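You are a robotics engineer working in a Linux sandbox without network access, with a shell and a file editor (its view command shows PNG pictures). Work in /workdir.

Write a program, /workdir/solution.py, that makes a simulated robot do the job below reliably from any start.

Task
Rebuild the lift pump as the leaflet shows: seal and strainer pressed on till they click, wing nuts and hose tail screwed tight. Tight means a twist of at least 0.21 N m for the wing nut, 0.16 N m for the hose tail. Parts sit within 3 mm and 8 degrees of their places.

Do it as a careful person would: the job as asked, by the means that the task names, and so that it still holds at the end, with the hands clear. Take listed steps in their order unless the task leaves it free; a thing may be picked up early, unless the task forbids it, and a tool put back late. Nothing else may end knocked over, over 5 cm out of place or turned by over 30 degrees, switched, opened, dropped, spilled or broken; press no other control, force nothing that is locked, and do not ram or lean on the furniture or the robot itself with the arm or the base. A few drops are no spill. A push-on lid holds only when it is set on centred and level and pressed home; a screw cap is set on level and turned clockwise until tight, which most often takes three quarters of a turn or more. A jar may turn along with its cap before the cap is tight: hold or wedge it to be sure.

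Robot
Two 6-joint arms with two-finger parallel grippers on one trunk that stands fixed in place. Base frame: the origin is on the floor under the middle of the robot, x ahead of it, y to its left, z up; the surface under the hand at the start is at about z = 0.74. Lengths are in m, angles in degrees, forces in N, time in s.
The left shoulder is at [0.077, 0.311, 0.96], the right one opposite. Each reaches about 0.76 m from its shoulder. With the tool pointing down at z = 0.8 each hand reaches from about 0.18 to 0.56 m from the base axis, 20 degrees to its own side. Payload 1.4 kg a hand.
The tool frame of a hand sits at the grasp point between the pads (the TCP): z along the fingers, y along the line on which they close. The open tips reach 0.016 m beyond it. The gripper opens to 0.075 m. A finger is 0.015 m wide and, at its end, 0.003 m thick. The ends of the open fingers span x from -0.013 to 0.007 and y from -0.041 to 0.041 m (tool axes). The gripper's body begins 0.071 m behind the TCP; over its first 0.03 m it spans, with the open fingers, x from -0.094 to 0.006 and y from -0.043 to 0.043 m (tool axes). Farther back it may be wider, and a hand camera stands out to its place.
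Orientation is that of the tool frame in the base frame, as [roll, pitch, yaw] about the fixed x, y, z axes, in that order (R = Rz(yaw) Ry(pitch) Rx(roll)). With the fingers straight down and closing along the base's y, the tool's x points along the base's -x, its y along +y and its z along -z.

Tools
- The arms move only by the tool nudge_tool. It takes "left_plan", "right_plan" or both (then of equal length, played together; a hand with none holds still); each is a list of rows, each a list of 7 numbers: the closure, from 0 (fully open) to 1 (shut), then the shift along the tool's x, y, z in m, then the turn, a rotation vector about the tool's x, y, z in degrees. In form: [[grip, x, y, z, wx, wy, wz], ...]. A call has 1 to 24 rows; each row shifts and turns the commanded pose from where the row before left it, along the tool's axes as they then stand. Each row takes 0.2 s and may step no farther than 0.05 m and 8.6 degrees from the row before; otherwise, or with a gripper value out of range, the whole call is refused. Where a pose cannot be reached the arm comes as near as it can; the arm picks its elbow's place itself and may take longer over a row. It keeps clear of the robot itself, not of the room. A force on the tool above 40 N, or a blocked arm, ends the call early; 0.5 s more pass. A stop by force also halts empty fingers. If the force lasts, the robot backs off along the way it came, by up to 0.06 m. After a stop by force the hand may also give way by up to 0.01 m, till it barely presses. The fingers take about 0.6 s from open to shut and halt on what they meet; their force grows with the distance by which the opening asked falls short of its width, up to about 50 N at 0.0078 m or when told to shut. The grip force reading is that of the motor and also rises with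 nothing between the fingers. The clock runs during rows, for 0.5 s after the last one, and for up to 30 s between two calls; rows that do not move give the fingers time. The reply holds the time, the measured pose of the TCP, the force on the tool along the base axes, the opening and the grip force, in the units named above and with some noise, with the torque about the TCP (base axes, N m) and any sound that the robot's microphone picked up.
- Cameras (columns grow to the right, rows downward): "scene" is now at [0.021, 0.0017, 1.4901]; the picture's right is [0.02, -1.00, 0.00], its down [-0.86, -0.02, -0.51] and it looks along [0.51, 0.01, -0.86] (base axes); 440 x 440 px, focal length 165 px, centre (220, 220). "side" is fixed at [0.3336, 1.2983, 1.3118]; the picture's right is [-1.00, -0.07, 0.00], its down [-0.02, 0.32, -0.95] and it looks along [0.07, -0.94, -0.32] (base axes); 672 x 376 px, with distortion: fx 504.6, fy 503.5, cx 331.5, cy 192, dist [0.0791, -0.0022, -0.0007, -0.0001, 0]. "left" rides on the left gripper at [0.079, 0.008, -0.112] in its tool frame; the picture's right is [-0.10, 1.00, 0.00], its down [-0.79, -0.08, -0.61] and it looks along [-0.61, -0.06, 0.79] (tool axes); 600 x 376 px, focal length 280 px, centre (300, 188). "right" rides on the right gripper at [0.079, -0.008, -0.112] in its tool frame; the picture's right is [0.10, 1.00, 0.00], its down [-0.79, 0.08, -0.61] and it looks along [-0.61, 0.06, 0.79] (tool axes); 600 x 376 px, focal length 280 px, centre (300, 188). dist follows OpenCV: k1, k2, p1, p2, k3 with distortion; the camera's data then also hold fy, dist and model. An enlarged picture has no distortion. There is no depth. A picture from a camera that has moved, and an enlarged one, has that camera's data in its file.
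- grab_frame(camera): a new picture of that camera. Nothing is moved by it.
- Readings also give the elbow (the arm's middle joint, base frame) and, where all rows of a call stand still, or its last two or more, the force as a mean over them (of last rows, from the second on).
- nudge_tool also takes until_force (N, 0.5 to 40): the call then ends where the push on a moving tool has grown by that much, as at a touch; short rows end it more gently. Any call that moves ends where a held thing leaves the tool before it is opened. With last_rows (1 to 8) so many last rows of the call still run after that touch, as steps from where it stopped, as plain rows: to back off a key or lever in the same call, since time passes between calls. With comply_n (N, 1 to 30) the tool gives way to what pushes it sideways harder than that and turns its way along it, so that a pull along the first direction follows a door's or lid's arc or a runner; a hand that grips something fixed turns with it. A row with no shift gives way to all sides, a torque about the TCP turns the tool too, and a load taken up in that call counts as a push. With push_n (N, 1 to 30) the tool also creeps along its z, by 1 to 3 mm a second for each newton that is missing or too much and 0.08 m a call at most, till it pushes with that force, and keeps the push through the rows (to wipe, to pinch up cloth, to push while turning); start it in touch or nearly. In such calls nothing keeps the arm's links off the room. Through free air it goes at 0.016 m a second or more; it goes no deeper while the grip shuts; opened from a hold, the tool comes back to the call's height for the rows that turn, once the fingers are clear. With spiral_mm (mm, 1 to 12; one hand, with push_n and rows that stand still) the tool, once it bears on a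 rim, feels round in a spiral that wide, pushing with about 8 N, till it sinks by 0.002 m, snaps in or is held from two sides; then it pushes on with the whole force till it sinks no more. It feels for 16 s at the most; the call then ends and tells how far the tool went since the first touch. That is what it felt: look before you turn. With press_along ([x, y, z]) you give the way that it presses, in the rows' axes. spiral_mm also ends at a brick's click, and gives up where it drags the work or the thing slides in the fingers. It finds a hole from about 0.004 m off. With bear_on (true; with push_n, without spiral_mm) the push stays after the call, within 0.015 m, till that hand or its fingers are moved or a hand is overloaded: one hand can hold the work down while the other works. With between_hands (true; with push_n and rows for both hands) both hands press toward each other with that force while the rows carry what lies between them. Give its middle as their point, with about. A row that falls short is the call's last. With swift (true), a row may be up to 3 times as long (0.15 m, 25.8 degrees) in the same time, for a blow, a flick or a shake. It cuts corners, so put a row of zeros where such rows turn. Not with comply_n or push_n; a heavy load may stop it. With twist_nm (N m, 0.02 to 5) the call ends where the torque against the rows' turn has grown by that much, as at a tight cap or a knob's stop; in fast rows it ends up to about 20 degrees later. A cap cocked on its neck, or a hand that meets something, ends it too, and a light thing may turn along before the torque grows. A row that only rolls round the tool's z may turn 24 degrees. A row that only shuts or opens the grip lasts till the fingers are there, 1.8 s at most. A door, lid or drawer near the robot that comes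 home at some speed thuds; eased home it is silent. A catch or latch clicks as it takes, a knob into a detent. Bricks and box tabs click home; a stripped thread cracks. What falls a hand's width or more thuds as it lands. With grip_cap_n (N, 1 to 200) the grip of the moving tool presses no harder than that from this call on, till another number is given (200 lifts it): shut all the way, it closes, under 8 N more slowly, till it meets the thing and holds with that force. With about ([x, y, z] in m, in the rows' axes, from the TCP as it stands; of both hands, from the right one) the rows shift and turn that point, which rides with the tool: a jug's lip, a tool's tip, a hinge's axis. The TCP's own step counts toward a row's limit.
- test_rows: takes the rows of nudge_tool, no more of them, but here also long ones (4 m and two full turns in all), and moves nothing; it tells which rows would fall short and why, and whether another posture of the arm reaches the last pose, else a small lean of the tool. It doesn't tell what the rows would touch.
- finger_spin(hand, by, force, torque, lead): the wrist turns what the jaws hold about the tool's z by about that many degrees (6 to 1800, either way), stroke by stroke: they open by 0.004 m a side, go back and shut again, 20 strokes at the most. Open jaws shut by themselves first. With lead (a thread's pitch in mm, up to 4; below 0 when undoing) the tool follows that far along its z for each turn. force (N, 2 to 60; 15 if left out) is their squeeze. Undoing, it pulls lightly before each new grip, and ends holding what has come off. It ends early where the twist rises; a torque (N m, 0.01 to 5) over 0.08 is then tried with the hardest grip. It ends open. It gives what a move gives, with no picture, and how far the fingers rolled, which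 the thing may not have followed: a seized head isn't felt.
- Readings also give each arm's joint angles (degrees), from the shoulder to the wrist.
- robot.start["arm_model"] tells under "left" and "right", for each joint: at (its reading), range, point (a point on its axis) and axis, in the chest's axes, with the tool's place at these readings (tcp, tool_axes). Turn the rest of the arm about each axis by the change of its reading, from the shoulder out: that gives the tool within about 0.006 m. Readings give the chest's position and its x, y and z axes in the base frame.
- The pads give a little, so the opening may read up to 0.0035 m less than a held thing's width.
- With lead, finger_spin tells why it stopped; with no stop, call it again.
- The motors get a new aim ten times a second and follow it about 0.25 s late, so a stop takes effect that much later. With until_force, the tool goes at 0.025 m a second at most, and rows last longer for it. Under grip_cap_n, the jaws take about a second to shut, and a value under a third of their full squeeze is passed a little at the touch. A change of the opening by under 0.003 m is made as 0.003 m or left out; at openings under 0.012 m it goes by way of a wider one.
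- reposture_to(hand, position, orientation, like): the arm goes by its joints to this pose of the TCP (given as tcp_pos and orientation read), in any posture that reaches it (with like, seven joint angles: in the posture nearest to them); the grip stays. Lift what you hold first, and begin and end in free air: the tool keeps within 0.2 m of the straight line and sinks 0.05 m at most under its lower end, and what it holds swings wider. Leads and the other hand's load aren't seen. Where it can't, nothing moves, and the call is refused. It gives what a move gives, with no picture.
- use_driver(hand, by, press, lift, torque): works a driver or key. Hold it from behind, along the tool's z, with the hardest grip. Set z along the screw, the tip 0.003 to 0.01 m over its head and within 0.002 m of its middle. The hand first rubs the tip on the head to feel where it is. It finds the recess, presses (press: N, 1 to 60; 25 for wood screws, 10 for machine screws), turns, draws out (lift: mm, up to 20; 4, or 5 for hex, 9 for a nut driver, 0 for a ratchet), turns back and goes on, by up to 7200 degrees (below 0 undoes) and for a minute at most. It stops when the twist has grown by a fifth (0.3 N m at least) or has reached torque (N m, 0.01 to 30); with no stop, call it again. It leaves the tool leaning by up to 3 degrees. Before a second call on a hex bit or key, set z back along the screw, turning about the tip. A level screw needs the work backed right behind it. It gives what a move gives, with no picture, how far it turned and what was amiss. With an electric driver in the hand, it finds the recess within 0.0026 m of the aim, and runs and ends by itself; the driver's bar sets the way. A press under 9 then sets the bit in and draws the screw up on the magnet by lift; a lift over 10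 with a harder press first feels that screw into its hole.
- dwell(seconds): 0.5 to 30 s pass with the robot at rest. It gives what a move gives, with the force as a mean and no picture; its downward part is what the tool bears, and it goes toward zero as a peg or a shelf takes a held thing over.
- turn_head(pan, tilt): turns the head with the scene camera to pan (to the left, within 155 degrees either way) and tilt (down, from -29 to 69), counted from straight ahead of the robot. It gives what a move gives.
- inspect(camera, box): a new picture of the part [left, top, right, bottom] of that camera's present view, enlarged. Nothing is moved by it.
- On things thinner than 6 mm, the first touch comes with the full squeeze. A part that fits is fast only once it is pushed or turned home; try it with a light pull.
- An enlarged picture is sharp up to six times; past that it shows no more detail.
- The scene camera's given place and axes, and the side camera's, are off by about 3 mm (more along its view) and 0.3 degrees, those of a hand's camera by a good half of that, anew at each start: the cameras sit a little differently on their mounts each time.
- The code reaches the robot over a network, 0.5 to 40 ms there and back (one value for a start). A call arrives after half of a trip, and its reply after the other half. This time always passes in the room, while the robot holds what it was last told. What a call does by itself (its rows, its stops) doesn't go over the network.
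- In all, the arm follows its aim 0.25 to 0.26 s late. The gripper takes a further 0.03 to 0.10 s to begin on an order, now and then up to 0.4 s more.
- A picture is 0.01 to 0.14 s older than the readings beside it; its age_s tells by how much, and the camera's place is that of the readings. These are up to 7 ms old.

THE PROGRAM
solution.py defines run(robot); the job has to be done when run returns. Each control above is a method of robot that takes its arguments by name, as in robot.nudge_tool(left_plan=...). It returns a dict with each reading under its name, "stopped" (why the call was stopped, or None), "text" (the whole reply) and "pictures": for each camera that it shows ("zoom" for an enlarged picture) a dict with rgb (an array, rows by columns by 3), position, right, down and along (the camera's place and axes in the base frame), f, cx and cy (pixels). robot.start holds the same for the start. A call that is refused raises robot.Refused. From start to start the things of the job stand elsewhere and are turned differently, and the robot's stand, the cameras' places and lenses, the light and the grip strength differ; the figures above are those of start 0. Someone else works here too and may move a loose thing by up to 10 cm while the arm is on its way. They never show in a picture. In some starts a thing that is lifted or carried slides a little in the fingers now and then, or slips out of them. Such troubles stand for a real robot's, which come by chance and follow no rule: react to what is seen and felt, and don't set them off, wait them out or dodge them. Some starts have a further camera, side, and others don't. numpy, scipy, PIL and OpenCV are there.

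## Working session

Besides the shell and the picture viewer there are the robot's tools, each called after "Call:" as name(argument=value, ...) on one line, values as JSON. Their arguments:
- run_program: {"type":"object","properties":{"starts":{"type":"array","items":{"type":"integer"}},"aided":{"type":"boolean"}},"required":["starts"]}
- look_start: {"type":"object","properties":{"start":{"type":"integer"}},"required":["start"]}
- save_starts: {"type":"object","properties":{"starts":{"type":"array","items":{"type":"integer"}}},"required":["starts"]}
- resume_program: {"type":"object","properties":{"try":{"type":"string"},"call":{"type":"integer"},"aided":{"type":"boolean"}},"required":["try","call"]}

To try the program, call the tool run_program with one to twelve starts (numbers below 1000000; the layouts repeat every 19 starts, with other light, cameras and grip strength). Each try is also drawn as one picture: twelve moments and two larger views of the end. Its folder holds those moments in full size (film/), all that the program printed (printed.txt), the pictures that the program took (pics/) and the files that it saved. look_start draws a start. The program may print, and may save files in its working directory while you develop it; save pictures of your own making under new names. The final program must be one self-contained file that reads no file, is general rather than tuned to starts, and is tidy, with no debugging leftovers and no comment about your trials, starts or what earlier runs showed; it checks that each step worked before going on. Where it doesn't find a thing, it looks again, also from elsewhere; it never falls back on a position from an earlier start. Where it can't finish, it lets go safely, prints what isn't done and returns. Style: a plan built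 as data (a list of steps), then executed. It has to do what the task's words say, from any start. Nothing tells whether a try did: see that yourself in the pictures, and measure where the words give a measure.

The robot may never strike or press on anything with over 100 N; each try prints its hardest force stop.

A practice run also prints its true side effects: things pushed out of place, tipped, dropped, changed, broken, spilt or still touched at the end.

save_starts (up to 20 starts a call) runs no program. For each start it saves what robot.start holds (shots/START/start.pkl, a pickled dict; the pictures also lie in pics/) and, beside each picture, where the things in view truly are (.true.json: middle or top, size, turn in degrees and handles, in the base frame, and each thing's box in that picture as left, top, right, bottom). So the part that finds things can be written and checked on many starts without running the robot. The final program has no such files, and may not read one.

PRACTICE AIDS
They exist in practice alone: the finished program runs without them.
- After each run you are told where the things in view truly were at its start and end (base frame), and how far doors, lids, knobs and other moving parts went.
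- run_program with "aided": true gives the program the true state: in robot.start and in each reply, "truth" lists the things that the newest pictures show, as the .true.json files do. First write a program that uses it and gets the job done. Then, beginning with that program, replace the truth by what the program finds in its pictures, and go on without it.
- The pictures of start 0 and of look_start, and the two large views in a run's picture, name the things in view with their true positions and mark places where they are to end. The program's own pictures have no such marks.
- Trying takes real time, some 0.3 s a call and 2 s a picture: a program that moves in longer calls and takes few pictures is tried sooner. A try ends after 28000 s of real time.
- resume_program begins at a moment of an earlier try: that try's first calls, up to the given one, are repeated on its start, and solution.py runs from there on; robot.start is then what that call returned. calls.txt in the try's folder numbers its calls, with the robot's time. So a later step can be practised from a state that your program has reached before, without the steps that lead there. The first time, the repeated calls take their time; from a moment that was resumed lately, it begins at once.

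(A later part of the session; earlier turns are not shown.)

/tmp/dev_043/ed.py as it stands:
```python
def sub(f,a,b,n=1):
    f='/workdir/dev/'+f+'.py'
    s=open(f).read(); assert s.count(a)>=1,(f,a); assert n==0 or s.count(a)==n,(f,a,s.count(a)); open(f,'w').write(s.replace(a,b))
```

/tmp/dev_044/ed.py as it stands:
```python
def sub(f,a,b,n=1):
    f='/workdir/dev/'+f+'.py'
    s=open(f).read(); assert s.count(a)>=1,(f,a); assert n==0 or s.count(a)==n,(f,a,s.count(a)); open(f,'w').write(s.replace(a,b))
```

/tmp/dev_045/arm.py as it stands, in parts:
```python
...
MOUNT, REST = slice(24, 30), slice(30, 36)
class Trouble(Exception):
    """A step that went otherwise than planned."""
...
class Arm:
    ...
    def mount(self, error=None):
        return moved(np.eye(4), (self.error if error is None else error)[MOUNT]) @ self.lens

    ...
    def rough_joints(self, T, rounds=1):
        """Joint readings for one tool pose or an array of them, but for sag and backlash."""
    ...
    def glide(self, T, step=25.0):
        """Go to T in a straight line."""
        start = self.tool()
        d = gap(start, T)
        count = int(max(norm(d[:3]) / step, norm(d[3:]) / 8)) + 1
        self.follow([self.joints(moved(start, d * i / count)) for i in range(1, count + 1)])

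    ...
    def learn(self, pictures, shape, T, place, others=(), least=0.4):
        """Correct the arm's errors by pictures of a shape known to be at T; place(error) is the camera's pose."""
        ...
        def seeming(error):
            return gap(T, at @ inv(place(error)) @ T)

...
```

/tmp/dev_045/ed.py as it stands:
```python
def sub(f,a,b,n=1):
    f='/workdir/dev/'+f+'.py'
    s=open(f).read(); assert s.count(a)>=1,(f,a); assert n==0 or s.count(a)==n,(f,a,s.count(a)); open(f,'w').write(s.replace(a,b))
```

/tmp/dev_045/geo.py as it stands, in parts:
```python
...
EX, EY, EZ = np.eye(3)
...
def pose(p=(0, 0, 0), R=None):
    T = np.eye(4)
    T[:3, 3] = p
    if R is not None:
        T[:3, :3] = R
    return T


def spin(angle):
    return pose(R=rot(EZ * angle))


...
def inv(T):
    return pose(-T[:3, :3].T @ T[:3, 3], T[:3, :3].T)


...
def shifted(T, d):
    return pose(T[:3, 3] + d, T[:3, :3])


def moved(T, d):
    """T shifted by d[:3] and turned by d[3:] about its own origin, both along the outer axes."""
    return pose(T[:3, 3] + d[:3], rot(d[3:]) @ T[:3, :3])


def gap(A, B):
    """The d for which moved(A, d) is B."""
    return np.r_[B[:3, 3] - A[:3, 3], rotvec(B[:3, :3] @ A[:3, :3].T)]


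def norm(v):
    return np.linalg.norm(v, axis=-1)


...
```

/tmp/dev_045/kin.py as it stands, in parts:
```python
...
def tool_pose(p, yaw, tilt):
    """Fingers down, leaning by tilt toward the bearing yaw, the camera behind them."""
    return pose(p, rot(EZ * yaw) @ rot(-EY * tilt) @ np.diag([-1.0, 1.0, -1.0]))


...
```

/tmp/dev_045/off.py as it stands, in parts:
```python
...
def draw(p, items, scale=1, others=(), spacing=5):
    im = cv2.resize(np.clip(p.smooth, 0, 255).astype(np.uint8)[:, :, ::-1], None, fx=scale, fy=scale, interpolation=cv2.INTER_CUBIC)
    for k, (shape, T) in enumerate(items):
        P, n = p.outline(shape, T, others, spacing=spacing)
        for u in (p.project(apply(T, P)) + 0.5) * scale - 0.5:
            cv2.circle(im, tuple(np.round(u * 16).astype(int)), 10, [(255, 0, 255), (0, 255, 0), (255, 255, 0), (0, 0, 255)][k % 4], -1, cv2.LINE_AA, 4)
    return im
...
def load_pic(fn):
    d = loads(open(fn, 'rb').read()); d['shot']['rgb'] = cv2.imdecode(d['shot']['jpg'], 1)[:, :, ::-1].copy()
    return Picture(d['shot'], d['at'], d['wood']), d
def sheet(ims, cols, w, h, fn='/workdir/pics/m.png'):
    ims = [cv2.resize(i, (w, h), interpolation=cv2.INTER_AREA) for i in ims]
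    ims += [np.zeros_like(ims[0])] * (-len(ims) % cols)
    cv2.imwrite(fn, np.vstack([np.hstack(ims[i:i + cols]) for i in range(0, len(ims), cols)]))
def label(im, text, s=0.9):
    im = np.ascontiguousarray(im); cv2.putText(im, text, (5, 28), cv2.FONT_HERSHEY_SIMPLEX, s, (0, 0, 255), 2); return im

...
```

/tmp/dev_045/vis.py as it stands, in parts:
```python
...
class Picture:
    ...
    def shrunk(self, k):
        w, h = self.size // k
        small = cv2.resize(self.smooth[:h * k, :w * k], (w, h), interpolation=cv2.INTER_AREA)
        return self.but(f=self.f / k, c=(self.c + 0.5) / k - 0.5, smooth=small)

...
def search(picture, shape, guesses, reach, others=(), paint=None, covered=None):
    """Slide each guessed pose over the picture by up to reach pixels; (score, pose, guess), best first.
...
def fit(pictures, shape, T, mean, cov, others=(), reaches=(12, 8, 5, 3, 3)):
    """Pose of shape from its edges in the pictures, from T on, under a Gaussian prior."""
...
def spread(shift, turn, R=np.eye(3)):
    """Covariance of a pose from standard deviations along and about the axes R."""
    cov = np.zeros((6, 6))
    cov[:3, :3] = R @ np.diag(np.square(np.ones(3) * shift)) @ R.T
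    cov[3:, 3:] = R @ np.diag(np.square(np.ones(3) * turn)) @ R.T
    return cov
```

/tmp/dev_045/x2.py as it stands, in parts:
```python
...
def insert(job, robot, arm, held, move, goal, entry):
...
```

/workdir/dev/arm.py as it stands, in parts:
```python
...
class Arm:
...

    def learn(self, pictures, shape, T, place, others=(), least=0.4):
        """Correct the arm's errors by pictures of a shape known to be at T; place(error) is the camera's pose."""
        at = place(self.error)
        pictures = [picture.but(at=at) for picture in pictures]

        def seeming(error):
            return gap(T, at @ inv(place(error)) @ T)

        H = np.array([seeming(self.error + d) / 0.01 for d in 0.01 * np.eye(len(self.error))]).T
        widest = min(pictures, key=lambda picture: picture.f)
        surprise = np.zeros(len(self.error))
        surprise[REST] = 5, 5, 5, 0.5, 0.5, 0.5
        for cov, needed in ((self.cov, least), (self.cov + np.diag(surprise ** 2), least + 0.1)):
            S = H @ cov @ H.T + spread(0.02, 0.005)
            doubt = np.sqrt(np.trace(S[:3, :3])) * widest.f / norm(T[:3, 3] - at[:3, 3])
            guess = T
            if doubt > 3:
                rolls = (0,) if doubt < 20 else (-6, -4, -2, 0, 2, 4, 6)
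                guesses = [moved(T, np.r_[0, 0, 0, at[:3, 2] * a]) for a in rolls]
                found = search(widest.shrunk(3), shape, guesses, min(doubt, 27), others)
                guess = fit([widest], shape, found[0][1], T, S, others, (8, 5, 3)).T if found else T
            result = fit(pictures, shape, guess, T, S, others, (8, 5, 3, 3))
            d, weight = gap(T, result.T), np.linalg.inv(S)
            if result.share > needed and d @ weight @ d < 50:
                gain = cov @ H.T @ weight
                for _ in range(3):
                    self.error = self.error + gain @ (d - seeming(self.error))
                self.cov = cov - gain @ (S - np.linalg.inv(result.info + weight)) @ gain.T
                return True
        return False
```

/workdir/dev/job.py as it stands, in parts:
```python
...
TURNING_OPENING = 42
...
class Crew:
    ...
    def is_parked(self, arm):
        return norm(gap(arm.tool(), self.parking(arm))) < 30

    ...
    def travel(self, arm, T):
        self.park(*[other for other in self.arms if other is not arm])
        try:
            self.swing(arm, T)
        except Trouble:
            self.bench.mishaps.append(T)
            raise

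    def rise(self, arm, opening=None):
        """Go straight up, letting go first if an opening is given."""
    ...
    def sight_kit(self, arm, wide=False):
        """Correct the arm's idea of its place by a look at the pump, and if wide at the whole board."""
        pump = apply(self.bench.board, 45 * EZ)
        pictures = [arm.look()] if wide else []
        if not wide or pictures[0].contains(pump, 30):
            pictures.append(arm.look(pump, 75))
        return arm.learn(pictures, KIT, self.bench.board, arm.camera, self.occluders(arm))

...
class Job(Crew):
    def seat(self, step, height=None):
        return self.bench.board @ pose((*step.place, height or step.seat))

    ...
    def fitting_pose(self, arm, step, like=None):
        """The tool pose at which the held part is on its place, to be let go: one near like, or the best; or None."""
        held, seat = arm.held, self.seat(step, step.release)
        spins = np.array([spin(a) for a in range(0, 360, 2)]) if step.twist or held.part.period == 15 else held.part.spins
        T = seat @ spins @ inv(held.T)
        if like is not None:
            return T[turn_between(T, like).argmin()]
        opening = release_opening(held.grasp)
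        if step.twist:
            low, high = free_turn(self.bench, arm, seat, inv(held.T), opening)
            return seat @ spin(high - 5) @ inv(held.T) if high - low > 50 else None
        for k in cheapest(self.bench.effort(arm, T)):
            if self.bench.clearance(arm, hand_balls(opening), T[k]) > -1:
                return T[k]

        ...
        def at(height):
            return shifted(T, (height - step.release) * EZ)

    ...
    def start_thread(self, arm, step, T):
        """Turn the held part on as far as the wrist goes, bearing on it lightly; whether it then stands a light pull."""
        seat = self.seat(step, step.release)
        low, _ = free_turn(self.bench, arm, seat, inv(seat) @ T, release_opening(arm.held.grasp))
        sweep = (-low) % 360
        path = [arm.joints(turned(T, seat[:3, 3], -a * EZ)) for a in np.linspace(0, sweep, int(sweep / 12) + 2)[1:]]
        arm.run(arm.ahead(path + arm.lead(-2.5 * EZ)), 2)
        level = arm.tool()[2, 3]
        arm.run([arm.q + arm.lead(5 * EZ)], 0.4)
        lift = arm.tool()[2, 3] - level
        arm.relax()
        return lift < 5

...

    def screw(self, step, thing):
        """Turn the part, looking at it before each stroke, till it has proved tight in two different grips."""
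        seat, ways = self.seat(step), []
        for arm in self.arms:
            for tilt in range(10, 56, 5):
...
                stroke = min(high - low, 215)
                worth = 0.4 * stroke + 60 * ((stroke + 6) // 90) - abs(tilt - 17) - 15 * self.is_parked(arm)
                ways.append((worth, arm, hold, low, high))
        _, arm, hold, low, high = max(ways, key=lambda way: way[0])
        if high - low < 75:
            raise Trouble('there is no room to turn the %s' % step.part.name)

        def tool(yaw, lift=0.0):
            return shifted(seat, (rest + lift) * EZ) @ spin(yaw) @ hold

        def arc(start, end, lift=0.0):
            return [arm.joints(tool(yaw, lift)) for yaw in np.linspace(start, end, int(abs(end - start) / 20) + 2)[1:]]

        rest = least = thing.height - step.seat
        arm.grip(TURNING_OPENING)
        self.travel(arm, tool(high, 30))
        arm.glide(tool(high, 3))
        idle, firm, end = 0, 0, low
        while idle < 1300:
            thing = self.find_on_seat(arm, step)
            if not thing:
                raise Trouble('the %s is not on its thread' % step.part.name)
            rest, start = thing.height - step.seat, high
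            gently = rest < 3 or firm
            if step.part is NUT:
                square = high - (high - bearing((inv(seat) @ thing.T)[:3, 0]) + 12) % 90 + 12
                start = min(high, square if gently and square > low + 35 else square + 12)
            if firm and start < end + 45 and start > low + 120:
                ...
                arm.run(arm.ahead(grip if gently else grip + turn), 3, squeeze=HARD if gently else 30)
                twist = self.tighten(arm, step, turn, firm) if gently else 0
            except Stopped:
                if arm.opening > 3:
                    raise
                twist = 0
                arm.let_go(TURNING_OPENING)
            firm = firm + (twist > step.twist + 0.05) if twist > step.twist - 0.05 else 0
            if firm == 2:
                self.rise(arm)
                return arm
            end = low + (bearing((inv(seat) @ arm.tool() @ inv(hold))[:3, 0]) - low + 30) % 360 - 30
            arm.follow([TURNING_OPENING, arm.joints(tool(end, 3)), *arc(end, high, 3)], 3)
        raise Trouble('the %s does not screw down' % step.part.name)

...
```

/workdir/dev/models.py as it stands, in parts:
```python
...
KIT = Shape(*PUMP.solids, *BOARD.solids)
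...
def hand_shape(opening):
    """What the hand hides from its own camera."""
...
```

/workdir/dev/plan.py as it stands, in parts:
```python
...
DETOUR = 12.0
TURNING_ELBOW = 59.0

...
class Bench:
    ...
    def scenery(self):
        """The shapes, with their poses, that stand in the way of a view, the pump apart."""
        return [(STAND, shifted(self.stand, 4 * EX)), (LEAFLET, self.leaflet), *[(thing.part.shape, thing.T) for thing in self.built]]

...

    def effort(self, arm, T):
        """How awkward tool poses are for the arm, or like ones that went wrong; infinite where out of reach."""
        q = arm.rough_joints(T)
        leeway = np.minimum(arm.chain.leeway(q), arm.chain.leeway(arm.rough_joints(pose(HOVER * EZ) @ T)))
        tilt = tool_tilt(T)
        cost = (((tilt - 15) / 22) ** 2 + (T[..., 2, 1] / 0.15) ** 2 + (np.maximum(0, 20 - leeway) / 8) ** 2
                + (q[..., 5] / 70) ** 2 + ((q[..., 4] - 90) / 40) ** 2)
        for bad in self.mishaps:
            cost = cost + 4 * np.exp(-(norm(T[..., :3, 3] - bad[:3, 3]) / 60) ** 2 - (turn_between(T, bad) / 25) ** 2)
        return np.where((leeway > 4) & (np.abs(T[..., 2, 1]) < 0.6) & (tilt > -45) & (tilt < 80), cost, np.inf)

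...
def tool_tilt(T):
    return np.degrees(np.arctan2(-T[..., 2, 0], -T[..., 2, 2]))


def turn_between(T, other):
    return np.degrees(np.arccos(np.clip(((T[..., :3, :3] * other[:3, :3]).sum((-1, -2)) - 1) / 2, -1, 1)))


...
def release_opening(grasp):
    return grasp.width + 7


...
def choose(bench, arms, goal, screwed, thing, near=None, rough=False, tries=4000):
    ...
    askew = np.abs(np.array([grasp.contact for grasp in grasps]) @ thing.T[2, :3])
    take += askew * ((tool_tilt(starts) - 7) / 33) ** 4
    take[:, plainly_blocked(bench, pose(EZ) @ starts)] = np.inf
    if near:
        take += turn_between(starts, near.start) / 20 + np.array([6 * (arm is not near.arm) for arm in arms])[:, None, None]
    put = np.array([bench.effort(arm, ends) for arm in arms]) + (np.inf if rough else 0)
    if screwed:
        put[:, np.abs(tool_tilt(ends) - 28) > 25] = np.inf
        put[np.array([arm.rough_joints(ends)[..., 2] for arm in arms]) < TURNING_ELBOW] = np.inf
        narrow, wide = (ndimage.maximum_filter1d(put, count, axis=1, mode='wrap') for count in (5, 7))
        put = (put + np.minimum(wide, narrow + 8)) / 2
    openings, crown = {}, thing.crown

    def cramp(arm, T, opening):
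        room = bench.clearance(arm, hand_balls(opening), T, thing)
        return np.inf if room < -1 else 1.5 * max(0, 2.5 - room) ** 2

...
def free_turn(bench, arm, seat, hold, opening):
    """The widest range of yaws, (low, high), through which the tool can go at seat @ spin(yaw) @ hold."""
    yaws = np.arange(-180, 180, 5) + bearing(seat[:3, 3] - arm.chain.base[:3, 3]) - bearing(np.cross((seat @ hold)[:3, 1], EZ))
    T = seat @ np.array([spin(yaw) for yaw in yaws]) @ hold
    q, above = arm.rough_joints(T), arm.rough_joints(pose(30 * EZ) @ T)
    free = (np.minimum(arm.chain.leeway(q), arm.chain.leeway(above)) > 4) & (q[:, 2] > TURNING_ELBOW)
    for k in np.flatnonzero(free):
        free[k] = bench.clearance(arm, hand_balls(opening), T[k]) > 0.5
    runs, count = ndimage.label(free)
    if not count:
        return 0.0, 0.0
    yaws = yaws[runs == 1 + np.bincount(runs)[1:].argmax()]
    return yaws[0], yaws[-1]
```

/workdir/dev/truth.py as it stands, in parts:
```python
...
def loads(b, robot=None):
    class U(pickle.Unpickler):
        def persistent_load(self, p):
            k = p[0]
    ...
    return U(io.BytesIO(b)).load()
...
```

View /workdir/pics/m.png

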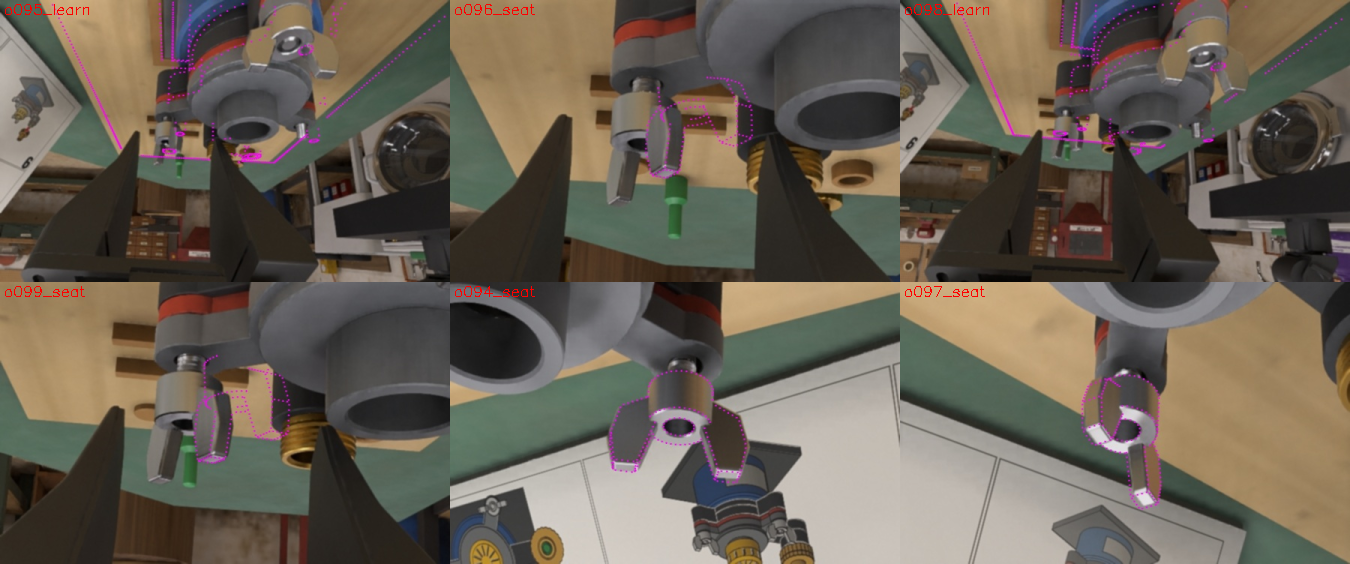

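```bash
cd /workdir && grep -H "learn .* False" runs/03[1-9]*/log.txt runs/04*/log.txt | sed 's/runs\///; s/\/log.txt:\[ */ /' | awk '{print $1,$2,$6,$8,$9,$(NF-1),$NF}' | awk '{c[$1]++; if (c[$1]<=4) print}' | head -70; grep -h "learn .* True" runs/04[46]*/log.txt | sed 's/.*True //' | awk '{print $1}' | sort -n | awk '{a[NR]=$1} END {print NR, a[1], a[int(NR*0.002)], a[int(NR*0.01)], a[int(NR*0.05)], a[int(NR*0.5)]}'
```

```text
032_start42 1045 right 0.00 n0 73 o182_learn
035_start18 27 right 0.28 n137 90 o004_learn
036_start40 390 right 0.39 n440 45 o081_learn
036_start40 447 right 0.40 n446 47 o101_learn
044_start111 42 left 0.21 n48 125 o004_learn
044_start111 568 right 0.42 n134 89 o102_learn
044_start111 857 right 0.16 n121 88 o151_learn
046_start116 431 right 0.44 n418 56 o095_learn
046_start116 444 right 0.40 n355 58 o098_learn
046_start116 457 right 0.40 n347 58 o101_learn
046_start116 470 right 0.39 n363 57 o104_learn
3041 0.40 0.41 0.49 0.55 0.65
```

```bash
cd /workdir && cat > t91.py <<'E'
import sys,re; sys.path.insert(0,'/workdir/dev')
from off import *
ims=[]
for f,ck in [('046_start116/o095','046_start116/ck_5_2'),('046_start116/o098','046_start116/ck_5_2'),('046_start116/o101','046_start116/ck_5_2'),('036_start40/o081','036_start40/ck_5_1'),('036_start40/o101','036_start40/ck_5_1'),('044_start111/o102','044_start111/ck_5_2')]:
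    p,D=load_pic('runs/%s_learn.pkl'%f); job=loads(open('runs/%s.pkl'%ck,'rb').read())['job']; b=job.bench; arm=job.arms[1]
    tool=p.at@inv(arm.mount()); others=[(hand_shape(42),tool),*b.scenery()]; T=D['T'][0]
    for reach in (15,27,40):
        found=search(p.shrunk(3),KIT,[moved(T, np.r_[0, 0, 0, p.at[:3, 2] * a]) for a in (-2,0,2)],reach,others)
        for S in (spread(5,0.5),spread(12,1.2)):
            g=fit([p],KIT,found[0][1],T,S,others,(8,5,3)).T
            r=fit([p],KIT,g,T,S,others,(8,5,3,3))
            print(f,reach,'%.2f'%r.share,gap(T,r.T))
    ims.append(label(draw(p,[(KIT,r.T)],others=others),f))
sheet(ims,3,500,313)
E
OMP_NUM_THREADS=1 python3 t91.py
```

```text
046_start116/o095 15 0.44 [ 6.19  1.6   0.1  -0.04 -0.77 -0.37]
046_start116/o095 15 0.45 [ 6.12  1.57  0.07 -0.02 -0.83 -0.37]
046_start116/o095 27 0.44 [ 6.19  1.6   0.1  -0.04 -0.77 -0.37]
046_start116/o095 27 0.45 [ 6.12  1.57  0.07 -0.02 -0.83 -0.37]
046_start116/o095 40 0.44 [ 6.19  1.6   0.1  -0.04 -0.77 -0.37]
046_start116/o095 40 0.45 [ 6.12  1.57  0.07 -0.02 -0.83 -0.37]
046_start116/o098 15 0.39 [ 7.66  0.62  0.6  -0.15 -0.8  -0.76]
046_start116/o098 15 0.42 [ 7.52  0.35  0.66 -0.2  -0.94 -0.8 ]
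046_start116/o098 27 0.39 [ 7.66  0.62  0.6  -0.15 -0.8  -0.76]
046_start116/o098 27 0.42 [ 7.52  0.35  0.66 -0.2  -0.94 -0.8 ]
046_start116/o098 40 0.39 [ 7.66  0.62  0.6  -0.15 -0.8  -0.76]
046_start116/o098 40 0.42 [ 7.52  0.35  0.66 -0.2  -0.94 -0.8 ]
046_start116/o101 15 0.40 [ 7.65 -0.64  0.25 -0.12 -0.83 -0.77]
046_start116/o101 15 0.41 [ 7.58 -0.62  0.24 -0.16 -0.89 -0.81]
046_start116/o101 27 0.40 [ 7.65 -0.64  0.25 -0.12 -0.83 -0.77]
046_start116/o101 27 0.41 [ 7.58 -0.62  0.24 -0.16 -0.89 -0.81]
046_start116/o101 40 0.40 [ 7.65 -0.64  0.25 -0.12 -0.83 -0.77]
046_start116/o101 40 0.41 [ 7.58 -0.62  0.24 -0.16 -0.89 -0.81]
036_start40/o081 15 0.39 [ 6.56  0.77  0.34 -0.2  -0.46 -0.74]
036_start40/o081 15 0.39 [ 6.47  0.66  0.39 -0.22 -0.5  -0.8 ]
036_start40/o081 27 0.39 [ 6.56  0.77  0.34 -0.2  -0.46 -0.74]
036_start40/o081 27 0.39 [ 6.47  0.66  0.39 -0.22 -0.5  -0.8 ]
036_start40/o081 40 0.39 [ 6.56  0.77  0.34 -0.2  -0.46 -0.74]
036_start40/o081 40 0.39 [ 6.47  0.66  0.39 -0.22 -0.5  -0.8 ]
036_start40/o101 15 0.42 [ 6.3  -0.03  0.14 -0.13 -0.4  -0.77]
036_start40/o101 15 0.41 [ 6.26  0.58  0.14 -0.19 -0.42 -0.83]
036_start40/o101 27 0.42 [ 6.3  -0.03  0.14 -0.13 -0.4  -0.77]
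036_start40/o101 27 0.41 [ 6.26  0.58  0.14 -0.19 -0.42 -0.83]
036_start40/o101 40 0.42 [ 6.3  -0.03  0.14 -0.13 -0.4  -0.77]
036_start40/o101 40 0.41 [ 6.26  0.58  0.14 -0.19 -0.42 -0.83]
044_start111/o102 15 0.43 [-0.07 -1.66  0.08 -0.09 -0.25  0.06]
044_start111/o102 15 0.57 [ 3.5  -4.53 -4.72  1.65 -1.7   0.8 ]
044_start111/o102 27 0.43 [-0.07 -1.66  0.08 -0.09 -0.25  0.06]
044_start111/o102 27 0.57 [ 3.5  -4.53 -4.72  1.65 -1.7   0.8 ]
044_start111/o102 40 0.43 [-0.07 -1.66  0.08 -0.09 -0.25  0.06]
044_start111/o102 40 0.57 [ 3.5  -4.53 -4.72  1.65 -1.7   0.8 ]
```

View /workdir/pics/m.png

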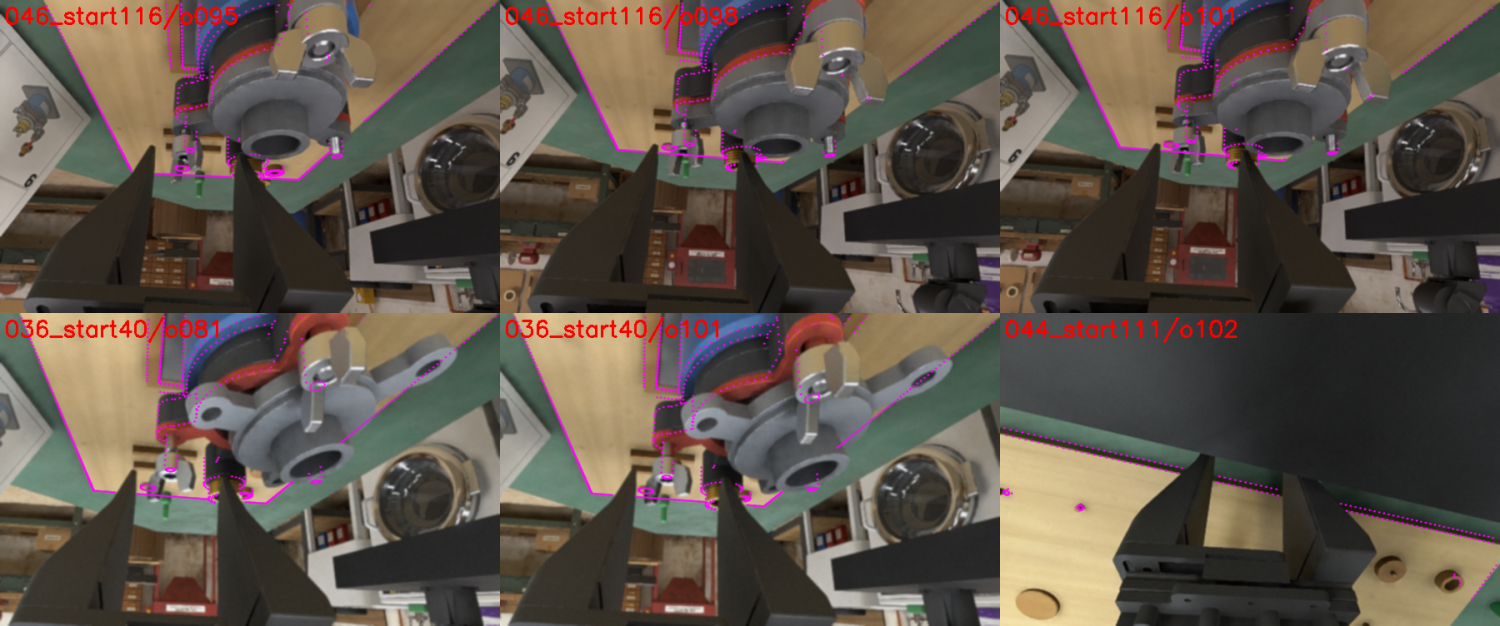

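```bash
cd /workdir && grep -n "least" dev/job.py dev/arm.py | head; cat > t90.py <<'E'
import sys,re; sys.path.insert(0,'/workdir/dev')
import off
from off import *
for ck in ('046_start129/ck_5_2','044_start110/ck_5_0','046_start116/ck_5_2'):
  job=loads(open('runs/%s.pkl'%ck,'rb').read())['job']; b=job.bench
  step=job.todo[0]; seat=job.seat(step)
  for lim in (49,54,59,64):
    off.TURNING_ELBOW=lim
    print(ck,lim,[[int(np.ptp(free_turn(b,arm,shifted(seat,1.5*EZ),tool_pose(9 * EZ, 0, tilt) @ pose((1.5 - min(tilt, 45) / 8, 0, -13)),42))) for tilt in range(30,66,5)] for arm in job.arms])
  off.TURNING_ELBOW=59
  for z,x,dep in ((9,-4,13),(11,-4,13),(12,-4,12),(12,-2,12),(13,-4,10),(12,-6,12)):
    print(' hold',z,x,dep,[[int(np.ptp(free_turn(b,arm,shifted(seat,1.5*EZ),tool_pose(z * EZ, 0, tilt) @ pose((x, 0, -dep)),42))) for tilt in range(45,66,5)] for arm in job.arms])
E
OMP_NUM_THREADS=1 python3 t90.py
```

```text
dev/job.py:7:# while still held; press: the fingertips' opening to press it home with; click: it has to click; twist: the least
dev/job.py:135:        least, best = np.inf, None
dev/job.py:137:            if costs[k] > least:
dev/job.py:142:            if cost < least and bench.clearance(arm, hand_balls(FULL_OPENING), T) > 15:
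dev/job.py:143:                least, best = cost, (arm, T)
dev/job.py:202:    def sight_held(self, arm, slack, least):
dev/job.py:203:        """Measure how the held part sits between the fingers; whether at least that share of its edges is seen.
dev/job.py:223:        if result.share > least:
dev/job.py:225:        return result.share > least
dev/job.py:525:        rest = least = thing.height - step.seat
046_start129/ck_5_2 49 [[0, 55, 80, 55, 55, 40, 45, 40], [0, 0, 0, 40, 60, 80, 80, 55]]
046_start129/ck_5_2 54 [[0, 40, 70, 50, 50, 40, 40, 40], [0, 0, 0, 10, 50, 70, 80, 55]]
046_start129/ck_5_2 59 [[0, 0, 60, 45, 45, 35, 40, 35], [0, 0, 0, 0, 40, 60, 80, 55]]
046_start129/ck_5_2 64 [[0, 0, 40, 40, 45, 35, 35, 35], [0, 0, 0, 0, 20, 50, 70, 55]]
 hold 9 -4 13 [[45, 45, 35, 40, 35], [0, 40, 60, 80, 55]]
 hold 11 -4 13 [[80, 90, 50, 50, 35], [0, 40, 60, 80, 75]]
 hold 12 -4 12 [[80, 90, 55, 55, 40], [0, 40, 60, 80, 85]]
 hold 12 -2 12 [[80, 45, 50, 40, 35], [0, 40, 60, 75, 55]]
 hold 13 -4 10 [[80, 90, 100, 110, 45], [0, 40, 60, 80, 90]]
 hold 12 -6 12 [[80, 90, 100, 110, 60], [0, 40, 60, 80, 90]]
044_start110/ck_5_0 49 [[0, 50, 79, 89, 99, 45, 45, 39], [0, 0, 0, 40, 60, 80, 85, 55]]
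044_start110/ck_5_0 54 [[0, 40, 70, 89, 99, 45, 40, 39], [0, 0, 0, 10, 50, 70, 80, 55]]
044_start110/ck_5_0 59 [[0, 0, 60, 79, 89, 40, 40, 34], [0, 0, 0, 0, 40, 60, 80, 55]]
044_start110/ck_5_0 64 [[0, 0, 40, 70, 84, 40, 35, 34], [0, 0, 0, 0, 25, 55, 70, 55]]
 hold 9 -4 13 [[79, 89, 40, 40, 34], [0, 40, 60, 80, 55]]
 hold 11 -4 13 [[79, 89, 99, 45, 40], [0, 40, 60, 80, 80]]
 hold 12 -4 12 [[79, 89, 99, 109, 40], [0, 40, 60, 80, 85]]
 hold 12 -2 12 [[79, 89, 99, 40, 34], [0, 40, 60, 80, 55]]
 hold 13 -4 10 [[79, 89, 99, 109, 45], [0, 40, 60, 80, 90]]
 hold 12 -6 12 [[79, 89, 99, 109, 109], [0, 40, 60, 80, 90]]
046_start116/ck_5_2 49 [[85, 100, 115, 120, 130, 55, 55, 55], [105, 115, 125, 130, 135, 90, 85, 55]]
046_start116/ck_5_2 54 [[70, 95, 110, 120, 120, 55, 55, 55], [95, 110, 120, 125, 130, 90, 85, 55]]
046_start116/ck_5_2 59 [[50, 85, 100, 110, 120, 50, 55, 55], [80, 100, 115, 120, 125, 90, 85, 55]]
046_start116/ck_5_2 64 [[20, 70, 90, 100, 110, 50, 50, 55], [65, 95, 105, 115, 120, 90, 85, 55]]
 hold 9 -4 13 [[110, 120, 50, 55, 55], [120, 125, 90, 80, 55]]
 hold 11 -4 13 [[110, 120, 120, 60, 55], [120, 125, 130, 115, 80]]
 hold 12 -4 12 [[110, 120, 120, 125, 55], [120, 125, 130, 130, 85]]
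 hold 12 -2 12 [[110, 120, 55, 55, 55], [120, 125, 120, 80, 60]]
 hold 13 -4 10 [[110, 120, 120, 125, 55], [120, 125, 130, 130, 95]]
 hold 12 -6 12 [[110, 120, 120, 125, 130], [120, 125, 130, 130, 135]]
```

```bash
cd /workdir && python3 - <<'E'
import sys; sys.path.insert(0,'dev')
from ed import *
sub('plan', "TURNING_ELBOW = 59.0", "TURNING_ELBOWS = (64, 61, 58, 54)")
sub('plan', "< TURNING_ELBOW] = np.inf", "< TURNING_ELBOWS[-1]] = np.inf")
sub('plan', '''    """The widest range of yaws, (low, high), through which the tool can go at seat @ spin(yaw) @ hold."""
''', '''    """The widest range of yaws through which the tool can go at seat @ spin(yaw) @ hold, as (low, high, least elbow angle).

    The elbow is stretched no farther than a quarter turn needs, for a stretched arm strays from its readings.
    """
''')
sub('plan', "& (q[:, 2] > TURNING_ELBOW)", "& (q[:, 2] > TURNING_ELBOWS[-1])")
sub('plan', """    runs, count = ndimage.label(free)
    if not count:
        return 0.0, 0.0
    yaws = yaws[runs == 1 + np.bincount(runs)[1:].argmax()]
    return yaws[0], yaws[-1]
""", """    for elbow in TURNING_ELBOWS:
        runs, _ = ndimage.label(free & (q[:, 2] > elbow))
        widest = yaws[runs == 1 + np.bincount(runs, minlength=2)[1:].argmax()]
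        if len(widest) > 18:
            break
    return (widest[0], widest[-1], elbow) if len(widest) else (0.0, 0.0, elbow)
""")
sub('plan', """                + (q[..., 5] / 70) ** 2 + ((q[..., 4] - 90) / 40) ** 2)
        for bad in self.mishaps:
            cost = cost + 4 * np.exp(-(norm(T[..., :3, 3] - bad[:3, 3]) / 60) ** 2 - (turn_between(T, bad) / 25) ** 2)
""", """                + (q[..., 5] / 70) ** 2 + ((q[..., 4] - 90) / 40) ** 2 + 4 * self.bad_luck(T))
""")
sub('plan', """    def effort(self, arm, T):
        \"\"\"How awkward tool poses are for the arm, or like ones that went wrong; infinite where out of reach.\"\"\"
""", """    def bad_luck(self, T):
        \"\"\"How often things went wrong at tool poses like these.\"\"\"
        return sum(np.exp(-(norm(T[..., :3, 3] - bad[:3, 3]) / 60) ** 2 - (turn_between(T, bad) / 25) ** 2) for bad in self.mishaps)

    def effort(self, arm, T):
        \"\"\"How awkward tool poses are for the arm; infinite where out of reach.\"\"\"
""")
sub('job', "low, high = free_turn(self.bench, arm, seat, inv(held.T), opening)", "low, high, _ = free_turn(self.bench, arm, seat, inv(held.T), opening)")
sub('job', "low, _ = free_turn(self.bench, arm, seat, inv(seat) @ T, release_opening(arm.held.grasp))", "low = free_turn(self.bench, arm, seat, inv(seat) @ T, release_opening(arm.held.grasp))[0]")
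sub('job', '''    def screw(self, step, thing):
        """Turn the part, looking at it before each stroke, till it has proved tight in two different grips."""
        seat, ways = self.seat(step), []
        for arm in self.arms:
            for tilt in range(10, 56, 5):
                hold = tool_pose(9 * EZ, 0, tilt) @ pose((1.5 - min(tilt, 45) / 8, 0, -13))
                low, high = free_turn(self.bench, arm, shifted(seat, 1.5 * EZ), hold, TURNING_OPENING)
                stroke = min(high - low, 215)
                worth = 0.4 * stroke + 60 * ((stroke + 6) // 90) - abs(tilt - 17) - 15 * self.is_parked(arm)
                ways.append((worth, arm, hold, low, high))
        _, arm, hold, low, high = max(ways, key=lambda way: way[0])
        if high - low < 75:
            raise Trouble('there is no room to turn the %s' % step.part.name)

''', '''    def way_to_turn(self, step):
        """The best arm to turn the step's part, the tool's pose on that part, and the yaws between which it turns."""
        seat, ways = self.seat(step), []
        for arm, tilt in itertools.product(self.arms, range(10, 61, 5)):
            steep = max(tilt - 35, 0)
            hold = tool_pose((9 + steep / 5) * EZ, 0, tilt) @ pose((1.5 - min(tilt, 45) / 8, 0, steep / 8 - 13))
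            low, high, elbow = free_turn(self.bench, arm, shifted(seat, 1.5 * EZ), hold, TURNING_OPENING)
            stroke = min(high - low, 215)
            worth = 0.4 * stroke + 60 * ((stroke + 6) // 90) + 2 * elbow - abs(tilt - 17) - 15 * self.is_parked(arm)
            if stroke > 58:
                ways.append((worth - 12 * self.bench.bad_luck(seat @ spin(high) @ hold), arm, hold, low, high))
        if not ways:
            raise Trouble('there is no room to turn the %s' % step.part.name)
        return max(ways, key=lambda way: way[0])[1:]

    def screw(self, step, thing):
        """Turn the part, looking at it before each stroke, till it has proved tight in two different grips."""
        seat, (arm, hold, low, high) = self.seat(step), self.way_to_turn(step)

''')
sub('job', """        self.travel(arm, tool(high, 30))
        arm.glide(tool(high, 3))
""", """        self.travel(arm, tool(high, 30))
        self.bench.mishaps.append(tool(high))
        self.sight_kit(arm)
        arm.glide(tool(high, 3))
""")
sub('job', """            if firm == 2:
                self.rise(arm)
""", """            if firm == 2:
                self.bench.mishaps.pop()
                self.rise(arm)
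""")
sub('arm', "    def learn(self, pictures, shape, T, place, others=(), least=0.4):", "    def learn(self, pictures, shape, T, place, others=()):")
sub('arm', """        surprise = np.zeros(len(self.error))
        surprise[REST] = 5, 5, 5, 0.5, 0.5, 0.5
        for cov, needed in ((self.cov, least), (self.cov + np.diag(surprise ** 2), least + 0.1)):
""", """        surprise, needed, best = np.zeros(len(self.error)), 0.34, None
        surprise[REST] = 6, 6, 6, 0.6, 0.6, 0.6
        for cov in (self.cov, self.cov + np.diag(surprise ** 2)):
""")
sub('arm', """            if result.share > needed and d @ weight @ d < 50:
                gain = cov @ H.T @ weight
                for _ in range(3):
                    self.error = self.error + gain @ (d - seeming(self.error))
                self.cov = cov - gain @ (S - np.linalg.inv(result.info + weight)) @ gain.T
                return True
        return False
""", """            if result.share > needed and d @ weight @ d < 50:
                needed, best = result.share + 0.06, (d, cov, cov @ H.T @ weight, S - np.linalg.inv(result.info + weight))
                if result.share > 0.5:
                    break
        if best:
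            d, cov, gain, learnt = best
            for _ in range(3):
                self.error = self.error + gain @ (d - seeming(self.error))
            self.cov = cov - gain @ learnt @ gain.T
        return bool(best)
""")
E
cat > t90.py <<'E'
import sys,re; sys.path.insert(0,'/workdir/dev')
from off import *
for d in sorted(glob.glob('runs/046_*')):
  out=[]
  for k in (4,5,6,9):
    f=d+'/ck_%d_0.pkl'%k
    if not os.path.exists(f): continue
    job=loads(open(f,'rb').read())['job']; job.bench.mishaps=[]
    t=time.time(); arm,hold,low,high=job.way_to_turn(job.todo[0]); seat=job.seat(job.todo[0])
    out.append('%s t%.0f %3.0f e%.0f'%(arm.hand[0],tool_tilt(hold),high-low,min(arm.rough_joints(seat@spin(y)@hold)[2] for y in (low,high))))
  print(d[-3:],job.bench.board[:2,3].round(),' | '.join(out),'%.1fs'%(time.time()-t))
E
OMP_NUM_THREADS=1 python3 t90.py
```

```text
114 [496.  15.] r t30 125 e64 | r t50  95 e68 | l t10 220 e56 | l t25 125 e64 1.3s
116 [495. -36.] r t10 225 e60 | r t40 105 e66 1.0s
118 [449.  18.] r t10 215 e56 | l t25 125 e65 | l t15 220 e77 | l t15 220 e73 1.7s
120 [392.  21.] r t15 220 e75 | l t15 220 e65 | l t15 220 e90 | l t15 220 e87 2.0s
121 [345.  19.] r t15 220 e92 | l t15 220 e85 | r t15 220 e82 | l t15 220 e103 2.5s
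122 [396.  18.] r t15 225 e74 | l t10 225 e66 | l t15 220 e87 | l t15 220 e85 2.1s
126 [496.  67.] r t40 100 e65 | l t30 100 e65 | l t15 225 e66 | l t10 225 e62 1.4s
128 [494. -31.] r t10 175 e54 | r t40  95 e65 | l t25 120 e66 | l t25 110 e65 1.3s
129 [548.  19.] r t45  90 e65 | l t55  95 e65 0.5s
130 [343.  17.] r t15 220 e88 | l t15 220 e86 | l t15 220 e104 | l t15 220 e104 2.4s
131 [396.  17.] r t15 220 e77 | l t15 220 e69 | l t15 220 e92 | l t15 220 e90 2.0s
132 [398. -29.] r t15 220 e87 | r t10 225 e62 | r t15 220 e83 | l t15 220 e81 2.4s
```

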